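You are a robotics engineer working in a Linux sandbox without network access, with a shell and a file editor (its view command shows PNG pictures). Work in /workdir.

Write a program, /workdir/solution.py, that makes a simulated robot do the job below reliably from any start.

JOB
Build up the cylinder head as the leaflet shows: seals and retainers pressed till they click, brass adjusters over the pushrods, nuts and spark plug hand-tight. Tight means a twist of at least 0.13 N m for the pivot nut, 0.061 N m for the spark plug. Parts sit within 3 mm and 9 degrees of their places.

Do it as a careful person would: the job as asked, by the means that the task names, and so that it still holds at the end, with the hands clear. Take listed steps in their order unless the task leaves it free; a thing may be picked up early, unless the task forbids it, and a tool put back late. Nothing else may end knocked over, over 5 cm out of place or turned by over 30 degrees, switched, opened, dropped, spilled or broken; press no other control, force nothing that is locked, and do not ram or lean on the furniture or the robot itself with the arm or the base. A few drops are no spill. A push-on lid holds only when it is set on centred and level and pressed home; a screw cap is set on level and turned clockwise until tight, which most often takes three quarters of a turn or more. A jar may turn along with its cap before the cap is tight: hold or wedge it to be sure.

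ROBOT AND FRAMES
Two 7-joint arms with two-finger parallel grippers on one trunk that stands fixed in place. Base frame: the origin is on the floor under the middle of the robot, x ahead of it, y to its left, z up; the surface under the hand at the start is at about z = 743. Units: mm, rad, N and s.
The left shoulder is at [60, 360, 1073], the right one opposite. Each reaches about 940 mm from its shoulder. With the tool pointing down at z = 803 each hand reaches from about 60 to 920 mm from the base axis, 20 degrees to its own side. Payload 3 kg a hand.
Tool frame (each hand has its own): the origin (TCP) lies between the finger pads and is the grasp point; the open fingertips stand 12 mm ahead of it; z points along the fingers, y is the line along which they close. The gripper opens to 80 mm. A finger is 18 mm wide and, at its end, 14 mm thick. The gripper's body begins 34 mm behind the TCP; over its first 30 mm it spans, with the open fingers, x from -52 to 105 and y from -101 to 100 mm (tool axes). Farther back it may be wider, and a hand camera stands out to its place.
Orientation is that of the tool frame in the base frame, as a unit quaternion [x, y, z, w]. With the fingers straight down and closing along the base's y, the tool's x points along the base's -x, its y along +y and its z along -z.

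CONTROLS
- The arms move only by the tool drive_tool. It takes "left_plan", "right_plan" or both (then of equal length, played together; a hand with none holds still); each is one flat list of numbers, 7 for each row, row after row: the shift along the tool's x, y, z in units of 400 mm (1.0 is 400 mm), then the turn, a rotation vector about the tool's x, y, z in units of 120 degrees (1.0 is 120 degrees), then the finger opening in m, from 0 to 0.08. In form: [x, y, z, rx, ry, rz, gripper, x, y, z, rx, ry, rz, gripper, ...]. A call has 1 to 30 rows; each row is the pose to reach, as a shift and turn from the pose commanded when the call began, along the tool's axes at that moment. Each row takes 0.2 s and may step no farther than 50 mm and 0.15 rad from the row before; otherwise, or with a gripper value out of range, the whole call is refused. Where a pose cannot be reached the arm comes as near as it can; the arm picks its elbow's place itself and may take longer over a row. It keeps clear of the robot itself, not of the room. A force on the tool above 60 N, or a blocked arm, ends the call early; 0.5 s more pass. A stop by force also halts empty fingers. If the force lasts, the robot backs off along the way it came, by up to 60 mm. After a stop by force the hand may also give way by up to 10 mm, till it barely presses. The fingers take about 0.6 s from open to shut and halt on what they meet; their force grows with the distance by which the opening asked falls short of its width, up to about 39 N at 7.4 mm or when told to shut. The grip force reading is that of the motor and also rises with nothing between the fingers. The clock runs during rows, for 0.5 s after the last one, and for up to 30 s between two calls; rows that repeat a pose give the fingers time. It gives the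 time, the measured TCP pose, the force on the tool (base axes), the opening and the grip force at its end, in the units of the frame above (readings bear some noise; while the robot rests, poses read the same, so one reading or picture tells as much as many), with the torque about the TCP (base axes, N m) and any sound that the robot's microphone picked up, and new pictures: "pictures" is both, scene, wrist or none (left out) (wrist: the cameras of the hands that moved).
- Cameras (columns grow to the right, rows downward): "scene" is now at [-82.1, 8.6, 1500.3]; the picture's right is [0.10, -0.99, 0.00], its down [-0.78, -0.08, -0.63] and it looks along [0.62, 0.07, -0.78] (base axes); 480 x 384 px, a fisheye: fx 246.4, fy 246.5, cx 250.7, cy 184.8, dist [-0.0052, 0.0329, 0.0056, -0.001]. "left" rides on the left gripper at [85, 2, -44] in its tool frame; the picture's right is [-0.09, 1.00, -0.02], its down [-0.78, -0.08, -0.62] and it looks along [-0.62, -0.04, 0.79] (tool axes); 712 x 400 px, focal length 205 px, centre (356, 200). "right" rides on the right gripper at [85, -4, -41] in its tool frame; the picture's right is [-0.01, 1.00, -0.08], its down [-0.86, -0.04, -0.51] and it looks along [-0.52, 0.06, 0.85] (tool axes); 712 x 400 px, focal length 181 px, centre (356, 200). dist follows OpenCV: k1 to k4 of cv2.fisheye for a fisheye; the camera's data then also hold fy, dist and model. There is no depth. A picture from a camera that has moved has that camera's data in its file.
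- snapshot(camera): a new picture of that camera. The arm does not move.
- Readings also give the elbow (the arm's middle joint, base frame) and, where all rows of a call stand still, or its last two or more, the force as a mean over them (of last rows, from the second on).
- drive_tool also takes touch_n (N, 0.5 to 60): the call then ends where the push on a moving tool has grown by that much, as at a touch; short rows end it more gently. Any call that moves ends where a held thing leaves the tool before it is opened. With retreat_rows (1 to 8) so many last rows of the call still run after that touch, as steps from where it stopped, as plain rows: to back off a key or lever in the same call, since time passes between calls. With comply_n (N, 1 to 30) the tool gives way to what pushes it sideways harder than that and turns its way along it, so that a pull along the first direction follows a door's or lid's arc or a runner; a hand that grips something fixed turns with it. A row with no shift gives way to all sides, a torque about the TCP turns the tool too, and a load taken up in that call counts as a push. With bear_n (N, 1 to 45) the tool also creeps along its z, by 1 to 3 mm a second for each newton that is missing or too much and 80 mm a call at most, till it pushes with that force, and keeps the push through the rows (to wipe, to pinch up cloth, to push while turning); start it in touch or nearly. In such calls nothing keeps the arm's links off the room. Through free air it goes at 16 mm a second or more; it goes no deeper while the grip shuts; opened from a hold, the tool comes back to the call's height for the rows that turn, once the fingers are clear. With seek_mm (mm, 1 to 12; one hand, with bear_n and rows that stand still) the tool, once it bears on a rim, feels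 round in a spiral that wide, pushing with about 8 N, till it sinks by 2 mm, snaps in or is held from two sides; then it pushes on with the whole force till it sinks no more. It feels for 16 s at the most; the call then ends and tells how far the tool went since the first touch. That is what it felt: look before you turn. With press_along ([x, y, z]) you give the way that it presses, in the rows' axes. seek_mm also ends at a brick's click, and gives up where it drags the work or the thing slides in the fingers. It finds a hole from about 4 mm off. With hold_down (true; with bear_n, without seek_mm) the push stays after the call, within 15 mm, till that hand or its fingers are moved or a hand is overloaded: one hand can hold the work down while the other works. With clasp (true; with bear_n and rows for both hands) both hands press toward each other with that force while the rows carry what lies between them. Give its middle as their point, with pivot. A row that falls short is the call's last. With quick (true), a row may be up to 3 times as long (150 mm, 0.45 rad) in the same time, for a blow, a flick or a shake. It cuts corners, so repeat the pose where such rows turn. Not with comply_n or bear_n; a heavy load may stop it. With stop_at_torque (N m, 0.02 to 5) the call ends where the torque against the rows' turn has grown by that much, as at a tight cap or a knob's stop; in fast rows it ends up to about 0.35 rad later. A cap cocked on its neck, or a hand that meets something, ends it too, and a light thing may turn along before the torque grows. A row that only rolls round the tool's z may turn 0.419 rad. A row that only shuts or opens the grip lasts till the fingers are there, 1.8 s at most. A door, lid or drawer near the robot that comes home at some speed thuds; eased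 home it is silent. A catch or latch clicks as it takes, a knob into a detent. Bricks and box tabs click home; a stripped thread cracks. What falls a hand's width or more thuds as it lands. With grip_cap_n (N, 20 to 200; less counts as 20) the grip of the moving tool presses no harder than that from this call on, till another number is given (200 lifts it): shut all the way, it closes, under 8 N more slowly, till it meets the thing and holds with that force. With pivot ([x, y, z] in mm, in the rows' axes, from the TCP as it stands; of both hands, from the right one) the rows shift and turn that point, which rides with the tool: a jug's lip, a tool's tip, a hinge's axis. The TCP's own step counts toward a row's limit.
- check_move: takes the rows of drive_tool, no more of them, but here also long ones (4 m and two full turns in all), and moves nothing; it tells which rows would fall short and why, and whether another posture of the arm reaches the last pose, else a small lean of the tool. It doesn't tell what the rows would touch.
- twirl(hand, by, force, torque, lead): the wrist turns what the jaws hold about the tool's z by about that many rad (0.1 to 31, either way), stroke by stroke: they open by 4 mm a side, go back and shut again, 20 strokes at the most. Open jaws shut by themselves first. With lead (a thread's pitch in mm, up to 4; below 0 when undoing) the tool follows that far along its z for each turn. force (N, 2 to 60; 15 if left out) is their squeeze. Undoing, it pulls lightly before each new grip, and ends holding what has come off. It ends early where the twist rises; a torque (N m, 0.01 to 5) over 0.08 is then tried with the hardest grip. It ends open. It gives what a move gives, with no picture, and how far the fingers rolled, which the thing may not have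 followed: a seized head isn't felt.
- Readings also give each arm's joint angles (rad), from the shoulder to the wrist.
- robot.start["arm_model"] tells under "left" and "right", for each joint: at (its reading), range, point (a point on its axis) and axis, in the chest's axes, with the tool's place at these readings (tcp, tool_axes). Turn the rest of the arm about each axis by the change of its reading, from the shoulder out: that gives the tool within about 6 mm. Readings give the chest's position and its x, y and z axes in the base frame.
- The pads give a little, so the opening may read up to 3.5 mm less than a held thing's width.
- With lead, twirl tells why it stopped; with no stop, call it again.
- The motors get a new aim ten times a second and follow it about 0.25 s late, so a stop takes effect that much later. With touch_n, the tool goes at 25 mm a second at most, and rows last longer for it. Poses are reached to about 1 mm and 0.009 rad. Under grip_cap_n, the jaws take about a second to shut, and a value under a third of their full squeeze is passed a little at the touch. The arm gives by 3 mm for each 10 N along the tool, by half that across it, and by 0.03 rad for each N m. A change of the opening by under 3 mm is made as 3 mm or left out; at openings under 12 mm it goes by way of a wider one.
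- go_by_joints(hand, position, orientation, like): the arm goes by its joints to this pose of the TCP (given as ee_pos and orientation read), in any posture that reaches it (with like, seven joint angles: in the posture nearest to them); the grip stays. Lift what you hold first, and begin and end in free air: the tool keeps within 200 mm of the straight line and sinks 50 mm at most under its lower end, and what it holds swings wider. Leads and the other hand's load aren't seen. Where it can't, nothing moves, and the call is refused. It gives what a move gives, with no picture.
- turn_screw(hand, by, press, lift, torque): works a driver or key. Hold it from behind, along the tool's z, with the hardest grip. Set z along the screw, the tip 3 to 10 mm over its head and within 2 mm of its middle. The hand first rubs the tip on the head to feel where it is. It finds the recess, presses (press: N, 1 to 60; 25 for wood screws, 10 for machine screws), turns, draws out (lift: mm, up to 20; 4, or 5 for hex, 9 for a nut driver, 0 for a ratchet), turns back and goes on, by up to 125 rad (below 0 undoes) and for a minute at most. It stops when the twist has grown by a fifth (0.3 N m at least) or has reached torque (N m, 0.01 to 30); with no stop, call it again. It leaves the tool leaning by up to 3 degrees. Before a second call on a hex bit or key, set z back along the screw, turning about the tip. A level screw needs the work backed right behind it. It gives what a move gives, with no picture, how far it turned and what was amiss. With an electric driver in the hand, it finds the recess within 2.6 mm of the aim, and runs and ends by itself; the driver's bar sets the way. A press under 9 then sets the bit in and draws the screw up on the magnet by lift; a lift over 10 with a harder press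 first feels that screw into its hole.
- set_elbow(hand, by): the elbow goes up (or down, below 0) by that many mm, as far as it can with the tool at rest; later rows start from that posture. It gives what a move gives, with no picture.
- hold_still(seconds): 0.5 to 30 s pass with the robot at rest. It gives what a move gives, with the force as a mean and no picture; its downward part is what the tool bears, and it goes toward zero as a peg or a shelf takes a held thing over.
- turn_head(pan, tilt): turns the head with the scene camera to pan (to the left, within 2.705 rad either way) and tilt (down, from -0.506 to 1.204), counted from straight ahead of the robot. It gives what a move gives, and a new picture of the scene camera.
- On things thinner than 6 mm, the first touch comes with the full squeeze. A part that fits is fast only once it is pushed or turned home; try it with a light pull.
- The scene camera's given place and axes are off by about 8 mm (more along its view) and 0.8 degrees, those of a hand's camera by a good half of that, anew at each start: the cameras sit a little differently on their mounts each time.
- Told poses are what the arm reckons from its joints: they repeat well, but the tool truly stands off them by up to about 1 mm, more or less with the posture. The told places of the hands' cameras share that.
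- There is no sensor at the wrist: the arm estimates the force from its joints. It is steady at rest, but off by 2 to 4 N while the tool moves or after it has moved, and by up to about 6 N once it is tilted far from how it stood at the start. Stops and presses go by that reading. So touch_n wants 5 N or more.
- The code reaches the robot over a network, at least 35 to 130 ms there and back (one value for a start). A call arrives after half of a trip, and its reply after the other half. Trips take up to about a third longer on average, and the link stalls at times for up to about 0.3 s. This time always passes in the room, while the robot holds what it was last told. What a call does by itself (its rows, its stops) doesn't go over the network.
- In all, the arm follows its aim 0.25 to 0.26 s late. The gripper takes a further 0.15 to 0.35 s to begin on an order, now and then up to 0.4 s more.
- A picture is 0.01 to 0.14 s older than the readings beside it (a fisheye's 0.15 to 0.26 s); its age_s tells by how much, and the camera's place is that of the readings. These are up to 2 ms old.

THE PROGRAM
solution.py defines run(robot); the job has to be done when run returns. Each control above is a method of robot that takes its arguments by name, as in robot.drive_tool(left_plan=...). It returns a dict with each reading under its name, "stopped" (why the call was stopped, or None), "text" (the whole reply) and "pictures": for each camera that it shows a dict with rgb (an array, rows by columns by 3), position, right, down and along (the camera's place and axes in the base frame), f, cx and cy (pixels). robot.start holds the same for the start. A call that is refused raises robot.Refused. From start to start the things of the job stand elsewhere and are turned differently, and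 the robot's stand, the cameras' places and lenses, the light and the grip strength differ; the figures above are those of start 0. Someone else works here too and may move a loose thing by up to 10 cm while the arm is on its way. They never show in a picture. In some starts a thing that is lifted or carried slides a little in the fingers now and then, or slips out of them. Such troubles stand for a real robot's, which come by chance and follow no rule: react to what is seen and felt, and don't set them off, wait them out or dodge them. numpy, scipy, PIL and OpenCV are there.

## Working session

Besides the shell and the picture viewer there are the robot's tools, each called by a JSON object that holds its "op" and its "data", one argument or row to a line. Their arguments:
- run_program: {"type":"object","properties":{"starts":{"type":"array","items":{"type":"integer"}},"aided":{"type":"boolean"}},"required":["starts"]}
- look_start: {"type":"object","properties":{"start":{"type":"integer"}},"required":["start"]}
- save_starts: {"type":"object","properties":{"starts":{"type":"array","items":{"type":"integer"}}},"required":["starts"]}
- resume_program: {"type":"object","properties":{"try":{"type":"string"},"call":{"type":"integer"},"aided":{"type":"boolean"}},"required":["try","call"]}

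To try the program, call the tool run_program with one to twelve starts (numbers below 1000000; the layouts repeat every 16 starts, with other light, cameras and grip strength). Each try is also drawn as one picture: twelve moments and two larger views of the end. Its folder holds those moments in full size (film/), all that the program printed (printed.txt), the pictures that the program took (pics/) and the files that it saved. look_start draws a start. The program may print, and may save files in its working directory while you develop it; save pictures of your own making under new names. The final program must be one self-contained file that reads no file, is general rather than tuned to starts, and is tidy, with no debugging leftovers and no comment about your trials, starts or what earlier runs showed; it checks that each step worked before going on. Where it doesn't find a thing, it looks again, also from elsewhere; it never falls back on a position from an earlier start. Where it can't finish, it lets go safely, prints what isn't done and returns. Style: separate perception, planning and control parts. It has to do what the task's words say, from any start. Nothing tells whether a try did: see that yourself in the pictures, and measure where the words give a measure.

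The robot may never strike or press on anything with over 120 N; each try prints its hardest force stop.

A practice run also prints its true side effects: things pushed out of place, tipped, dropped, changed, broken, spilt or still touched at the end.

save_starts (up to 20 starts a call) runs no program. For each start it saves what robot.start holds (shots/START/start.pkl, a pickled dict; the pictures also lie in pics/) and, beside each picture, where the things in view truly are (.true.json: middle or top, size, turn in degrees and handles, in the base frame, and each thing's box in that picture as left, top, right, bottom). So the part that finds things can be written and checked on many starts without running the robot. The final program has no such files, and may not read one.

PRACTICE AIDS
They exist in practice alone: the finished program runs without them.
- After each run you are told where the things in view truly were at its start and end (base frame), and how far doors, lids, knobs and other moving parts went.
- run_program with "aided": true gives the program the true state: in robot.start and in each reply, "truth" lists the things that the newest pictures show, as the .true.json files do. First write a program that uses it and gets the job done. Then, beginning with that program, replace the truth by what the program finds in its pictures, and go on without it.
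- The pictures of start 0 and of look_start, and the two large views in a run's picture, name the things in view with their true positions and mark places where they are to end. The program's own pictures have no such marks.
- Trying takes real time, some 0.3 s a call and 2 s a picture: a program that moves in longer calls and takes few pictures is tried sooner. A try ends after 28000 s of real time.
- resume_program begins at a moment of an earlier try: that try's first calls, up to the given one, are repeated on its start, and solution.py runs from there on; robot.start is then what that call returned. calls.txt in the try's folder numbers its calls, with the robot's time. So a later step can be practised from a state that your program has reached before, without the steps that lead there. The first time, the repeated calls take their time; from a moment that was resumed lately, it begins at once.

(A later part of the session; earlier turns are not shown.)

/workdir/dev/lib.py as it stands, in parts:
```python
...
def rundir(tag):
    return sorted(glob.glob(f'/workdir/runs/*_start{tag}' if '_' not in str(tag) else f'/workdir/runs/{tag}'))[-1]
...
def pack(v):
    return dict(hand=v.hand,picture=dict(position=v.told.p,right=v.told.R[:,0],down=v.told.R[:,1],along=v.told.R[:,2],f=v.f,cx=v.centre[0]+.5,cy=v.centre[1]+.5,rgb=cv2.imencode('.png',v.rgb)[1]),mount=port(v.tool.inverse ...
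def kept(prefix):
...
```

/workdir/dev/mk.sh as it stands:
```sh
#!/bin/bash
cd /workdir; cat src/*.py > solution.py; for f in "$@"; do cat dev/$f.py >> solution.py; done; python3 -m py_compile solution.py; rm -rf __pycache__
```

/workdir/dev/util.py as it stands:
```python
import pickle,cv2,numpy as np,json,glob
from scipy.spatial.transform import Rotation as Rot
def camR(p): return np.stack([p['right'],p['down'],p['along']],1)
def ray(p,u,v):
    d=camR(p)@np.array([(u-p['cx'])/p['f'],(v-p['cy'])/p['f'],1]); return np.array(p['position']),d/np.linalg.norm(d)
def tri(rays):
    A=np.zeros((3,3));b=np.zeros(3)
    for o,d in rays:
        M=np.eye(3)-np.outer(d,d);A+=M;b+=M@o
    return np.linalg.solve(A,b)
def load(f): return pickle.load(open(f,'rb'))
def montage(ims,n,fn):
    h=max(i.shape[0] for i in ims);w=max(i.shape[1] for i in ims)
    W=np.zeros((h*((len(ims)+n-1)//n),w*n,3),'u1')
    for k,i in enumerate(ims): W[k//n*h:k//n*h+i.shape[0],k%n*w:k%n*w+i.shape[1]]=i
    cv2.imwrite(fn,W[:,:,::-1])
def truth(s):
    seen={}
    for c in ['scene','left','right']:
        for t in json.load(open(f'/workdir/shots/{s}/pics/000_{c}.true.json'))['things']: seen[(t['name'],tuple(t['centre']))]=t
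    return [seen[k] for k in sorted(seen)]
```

View /workdir/runs/034_start1007/film.png

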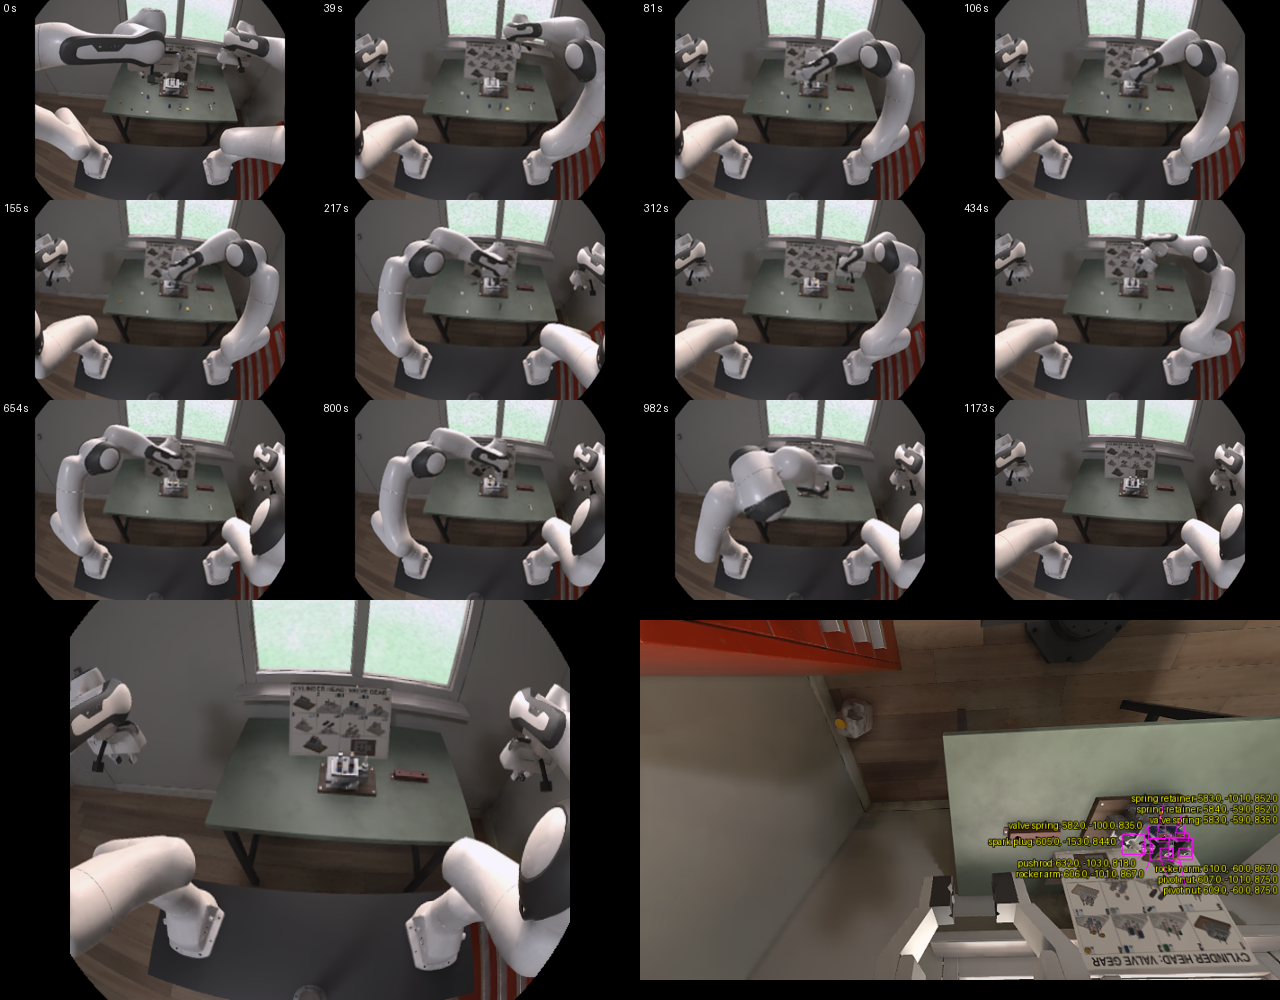

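```bash
cd /workdir/dev && export OMP_NUM_THREADS=1 OPENBLAS_NUM_THREADS=1 && ls ../runs/034_start1007/pics | head -4; cat ../runs/034_start1007/pics/010_*.json | head -c 500; echo; cat > r44.py <<'E'
from lib import *
tag,a,b=sys.argv[1],int(sys.argv[2]),int(sys.argv[3]); ims=[]
for f in sorted(glob.glob(rundir(tag)+'/pics/*.png')):
    k=int(os.path.basename(f)[:3])
    if a<=k<=b:
        j=json.load(open(f[:-4]+'.json')); print(os.path.basename(f),np.round(j['position']),np.round(j['along'],2))
        im=np.ascontiguousarray(cv2.imread(f)[::-1,::-1,::-1][:,156:556]); cv2.putText(im,str(k),(5,390),0,0.8,(255,255,0),2); ims.append(im)
montage(ims,4,'/workdir/v/r44.png')
E
python3 r44.py 034_start1007 48 67; ./mk.sh rec
```

```text
000_left.json
000_left.png
000_right.json
000_right.png

049_right.png [491. -99. 930.] [ 0.54 -0.07 -0.84]
055_right.png [492. -99. 952.] [ 0.54 -0.07 -0.84]
057_right.png [431.  93. 867.] [ 0.54 -0.07 -0.84]
059_right.png [431.  93. 819.] [ 0.54 -0.07 -0.84]
060_right.png [431.  93. 819.] [ 0.54 -0.07 -0.84]
063_right.png [492. -57. 939.] [ 0.54 -0.07 -0.84]cat: '../runs/034_start1007/pics/010_*.json': No such file or directory
```

View /workdir/v/r44.png

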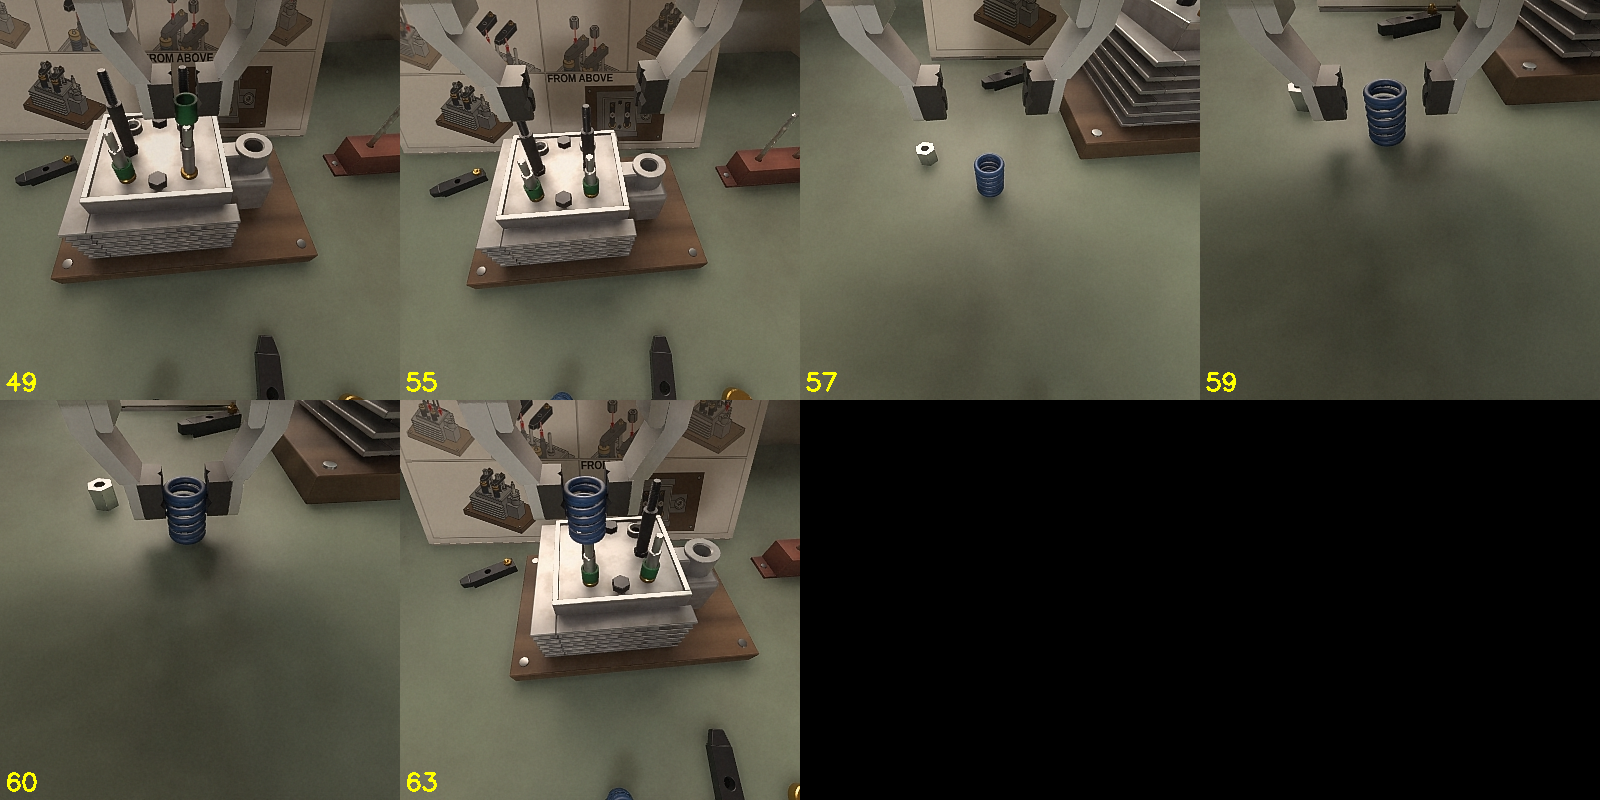

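{"op": "run_program", "data": {
  "starts": [1005,1007],
  "aided": true
}}

```text
start 1005: the program ran to its end; ended at 1185 s after 302 calls; force stops 0; side effects: none; picture: runs/035_start1005/film.png
truly, at the start (base frame, mm): valve spring middle [406.0, 20.0, 752.0], turned -131.0 degrees; pushrod middle [680.0, -87.0, 790.0], turned 104.0 degrees; rocker arm middle [684.0, 42.0, 766.0], turned 86.0 degrees; valve spring middle [418.0, 170.0, 752.0], turned 29.0 degrees; pushrod middle [692.0, -138.0, 790.0], turned 104.0 degrees; rocker arm middle [367.0, 249.0, 747.0], turned -18.0 degrees; spring retainer middle [475.0, 409.0, 742.0], turned -72.0 degrees; pivot nut middle [592.0, -130.0, 745.0], turned 79.0 degrees; stem seal middle [557.0, 421.0, 744.0], turned -20.0 degrees; spring retainer middle [377.0, 361.0, 742.0], turned -19.0 degrees; pivot nut middle [489.0, 41.0, 745.0], turned -116.0 degrees; spark plug middle [447.0, 327.0, 749.0], turned -107.0 degrees
truly, at the end (base frame, mm): valve spring middle [557.0, 132.0, 839.0], turned -131.0 degrees; pushrod middle [621.0, 100.0, 819.0], turned 110.0 degrees; rocker arm middle [584.0, 140.0, 874.0], turned -76.0 degrees; valve spring middle [567.0, 88.0, 839.0], turned 29.0 degrees; pushrod middle [610.0, 145.0, 819.0], turned 109.0 degrees; rocker arm middle [595.0, 95.0, 874.0], turned -76.0 degrees; spring retainer middle [557.0, 132.0, 858.0], turned -72.0 degrees; pivot nut middle [584.0, 139.0, 883.0], turned -155.0 degrees; spring retainer middle [568.0, 87.0, 858.0], turned -20.0 degrees; pivot nut middle [595.0, 94.0, 883.0], turned -35.0 degrees; spark plug middle [608.0, 38.0, 848.0], turned -20.0 degrees
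seal: the seal is not where it was
seal: the seal lies another way
The cylinder head is built up.

start 1007: the program ran to its end; ended at 1025 s after 261 calls; force stops 0; side effects: none; picture: runs/035_start1007/film.png
truly, at the start (base frame, mm): valve spring middle [449.0, -63.0, 757.0], turned -173.0 degrees; pushrod middle [641.0, -304.0, 791.0], turned 88.0 degrees; rocker arm middle [453.0, -138.0, 753.0], turned 79.0 degrees; valve spring middle [522.0, 91.0, 757.0], turned -81.0 degrees; pushrod middle [639.0, -352.0, 791.0], turned 88.0 degrees; rocker arm middle [668.0, 57.0, 753.0], turned -156.0 degrees; stem seal middle [410.0, 195.0, 750.0], turned -35.0 degrees; spring retainer middle [471.0, 291.0, 749.0], turned 172.0 degrees; pivot nut middle [395.0, 85.0, 751.0], turned 161.0 degrees; stem seal middle [496.0, -406.0, 750.0], turned 116.0 degrees; spring retainer middle [435.0, -189.0, 749.0], turned 86.0 degrees; pivot nut middle [556.0, 139.0, 751.0], turned -17.0 degrees; spark plug middle [449.0, -367.0, 754.0], turned -169.0 degrees
truly, at the end (base frame, mm): valve spring middle [585.0, -59.0, 835.0], turned -170.0 degrees; pushrod middle [631.0, -102.0, 818.0], turned 83.0 degrees; rocker arm middle [610.0, -60.0, 867.0], turned -93.0 degrees; valve spring middle [583.0, -101.0, 835.0], turned -80.0 degrees; pushrod middle [633.0, -61.0, 818.0], turned 85.0 degrees; rocker arm middle [606.0, -101.0, 867.0], turned -93.0 degrees; spring retainer middle [584.0, -59.0, 852.0], turned 172.0 degrees; pivot nut middle [607.0, -101.0, 875.0], turned -20.0 degrees; spring retainer middle [583.0, -101.0, 852.0], turned 86.0 degrees; pivot nut middle [609.0, -60.0, 875.0], turned 160.0 degrees; spark plug middle [605.0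, -153.0, 844.0], turned 121.0 degrees
rocker: the rocker is not where it was
The cylinder head is built up.
```

```bash
cd /workdir/dev && export OMP_NUM_THREADS=1 OPENBLAS_NUM_THREADS=1 && python3 r44.py 034_start1007 108 165
```

```text
115_left.png [497. -62. 952.] [ 0.51 -0.03 -0.86]
117_left.png [ 348. -192.  856.] [ 0.51 -0.03 -0.86]
119_left.png [ 349. -192.  805.] [ 0.51 -0.03 -0.86]
120_left.png [ 348. -192.  805.] [ 0.51 -0.03 -0.86]
122_left.png [ 495. -104.  926.] [ 0.51 -0.03 -0.86]
128_left.png [ 496. -104.  952.] [ 0.51 -0.03 -0.86]
129_left.png [ 496. -104.  947.] [ 0.51 -0.03 -0.86]
144_left.png [ 495. -103.  952.] [ 0.51 -0.03 -0.86]
148_right.png [ 549. -353.  926.] [ 0.55 -0.05 -0.83]
149_right.png [ 552. -353.  876.] [ 0.55 -0.05 -0.83]
150_right.png [ 552. -353.  876.] [ 0.55 -0.05 -0.83]
152_right.png [543. -59. 962.] [ 0.54 -0.07 -0.84]
```

View /workdir/v/r44.png

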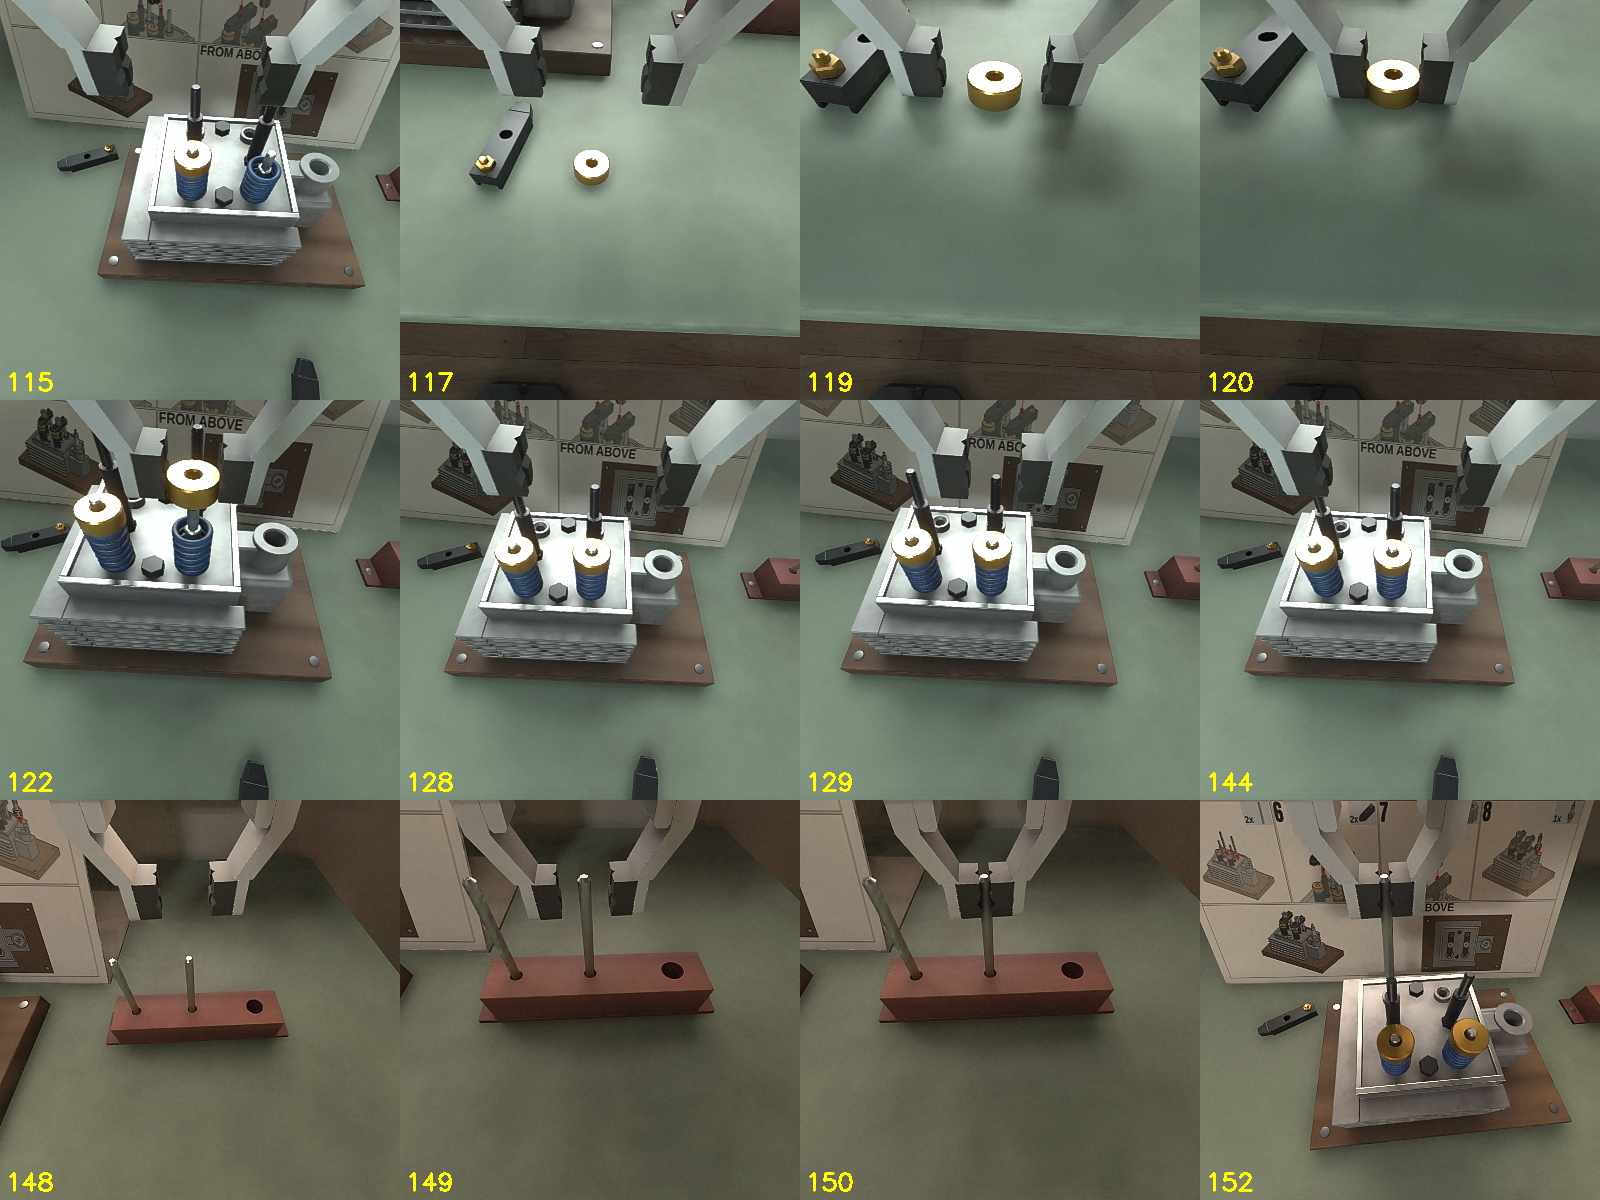

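```bash
cd /workdir/dev && export OMP_NUM_THREADS=1 OPENBLAS_NUM_THREADS=1 && python3 r44.py 034_start1007 166 204
```

```text
174_right.png [ 550. -306.  927.] [ 0.55 -0.05 -0.84]
175_right.png [ 550. -306.  877.] [ 0.55 -0.05 -0.84]
176_right.png [ 550. -306.  877.] [ 0.55 -0.05 -0.84]
179_right.png [542. -58. 962.] [ 0.54 -0.07 -0.84]
184_right.png [542. -59. 952.] [ 0.54 -0.07 -0.84]
185_right.png [ 562. -118.  951.] [ 0.46  0.3  -0.83]
187_right.png [ 551. -359.  928.] [ 0.55 -0.03 -0.84]
189_right.png [ 521. -350.  964.] [ 0.55 -0.07 -0.83]
190_right.png [ 618. -472.  964.] [ 0.16  0.52 -0.84]
191_right.png [ 583. -248.  963.] [ 0.22 -0.51 -0.83]
193_right.png [ 693. -345.  863.] [ 0.11  0.77 -0.63]
197_right.png [ 702. -174.  884.] [-0.07 -0.26 -0.96]
198_right.png [ 581. -213.  964.] [ 0.54 -0.07 -0.84]
199_right.png [ 678. -334.  964.] [ 0.16  0.52 -0.84]
201_right.png [ 643. -110.  964.] [ 0.21 -0.51 -0.84]
203_right.png [ 547. -357.  904.] [ 0.36  0.01 -0.93]
204_right.png [ 545. -352.  854.] [ 0.36 -0.02 -0.93]
```

View /workdir/v/r44.png

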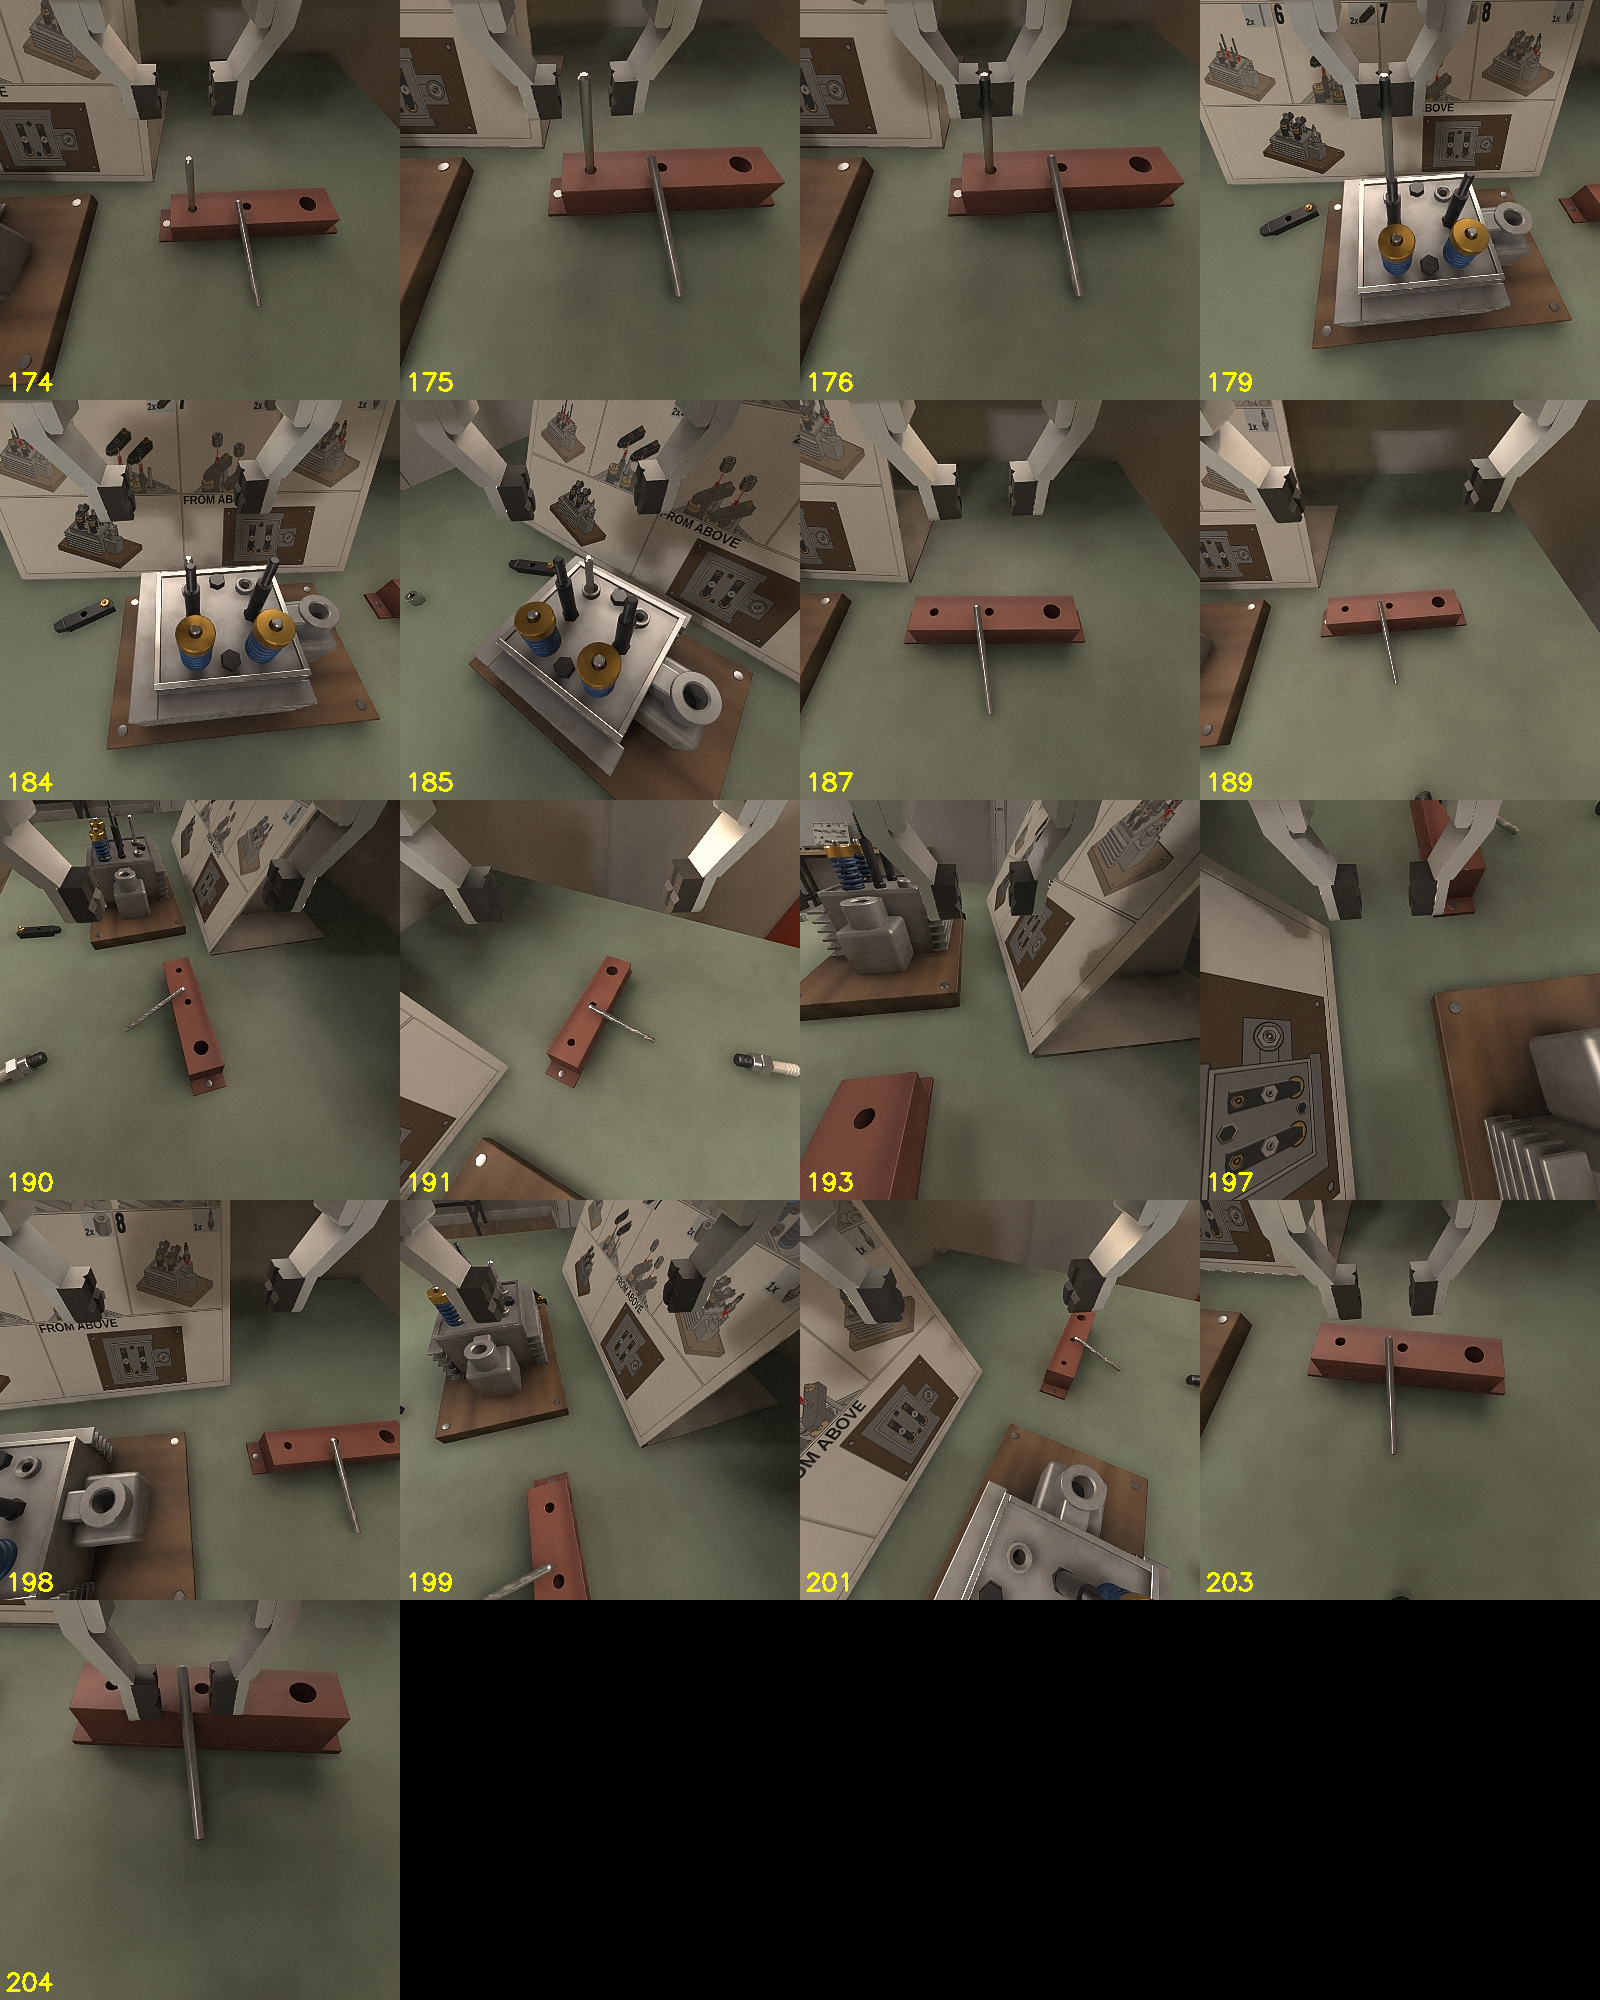

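```bash
cd /workdir && ls && ls runs 2>/dev/null | tail -5; ls -d */034_start1007 2>/dev/null; wc -l src/*; cat dev/calls.py; cat dev/mk.sh
```

```text
dev
keep
pics
runs
shots
showtruth.py
solution.py
src
start0
v
034_start1007
034_start1008
034_start1009
035_start1005
035_start1007
runs/034_start1007
   242 src/a_geometry.py
   106 src/b_models.py
   232 src/c_fit.py
   140 src/d_scene.py
   368 src/e_parts.py
   129 src/e_sight.py
   112 src/f_reach.py
   111 src/g_plan.py
   355 src/g_ways.py
   242 src/h_arm.py
   133 src/i_crew.py
   348 src/j_job.py
  2518 total
import sys,glob,pickle,numpy as np
tag=sys.argv[1]; d=sorted(glob.glob(f'/workdir/runs/*_start{tag}' if '_' not in tag else f'/workdir/runs/{tag}'))[-1]
L=pickle.load(open(d+'/log.pkl','rb')); a,b=(list(map(int,sys.argv[2:]))+[len(L)])[:2]; a%=len(L)
for n in range(a,min(b+1,len(L))):
    name,kw,r=L[n]; h=kw.get('hand') or kw.get('camera') or ('left' if 'left_plan' in kw else 'right')
    o={k:(np.round(v,2).tolist() if not isinstance(v,str) else v) for k,v in kw.items() if 'plan' not in k and k not in('hand','press_along','pictures')}
    if isinstance(r,str): print(n,name,'REFUSED',r[:200]); continue
    if name=='check_move': print(n,name,r['text'][:200]); continue
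    if h+'_ee_pos' not in r: print(n,name); continue
    print(n,name[:5],h[0],len(kw.get(h+'_plan',[]))//7,'t%.0f'%r['t'],*r[h+'_ee_pos'],'F',*np.round(r[h+'_ft_force']).astype(int),'op',r[h+'_opening'],'P'*bool(r['pictures']),*[f'{k[:5]}={v}' for k,v in o.items() if k not in('touch_n','force','lead')],str(r['stopped'] or '').split('hand): ')[-1].replace('the force on the tool changed by as much as was asked','TOUCH').split(';')[0][:60],r.get('heard') or '',r.get('fingers rolled',''))
#!/bin/bash
cd /workdir; cat src/*.py > solution.py; for f in "$@"; do cat dev/$f.py >> solution.py; done; python3 -m py_compile solution.py; rm -rf __pycache__
```

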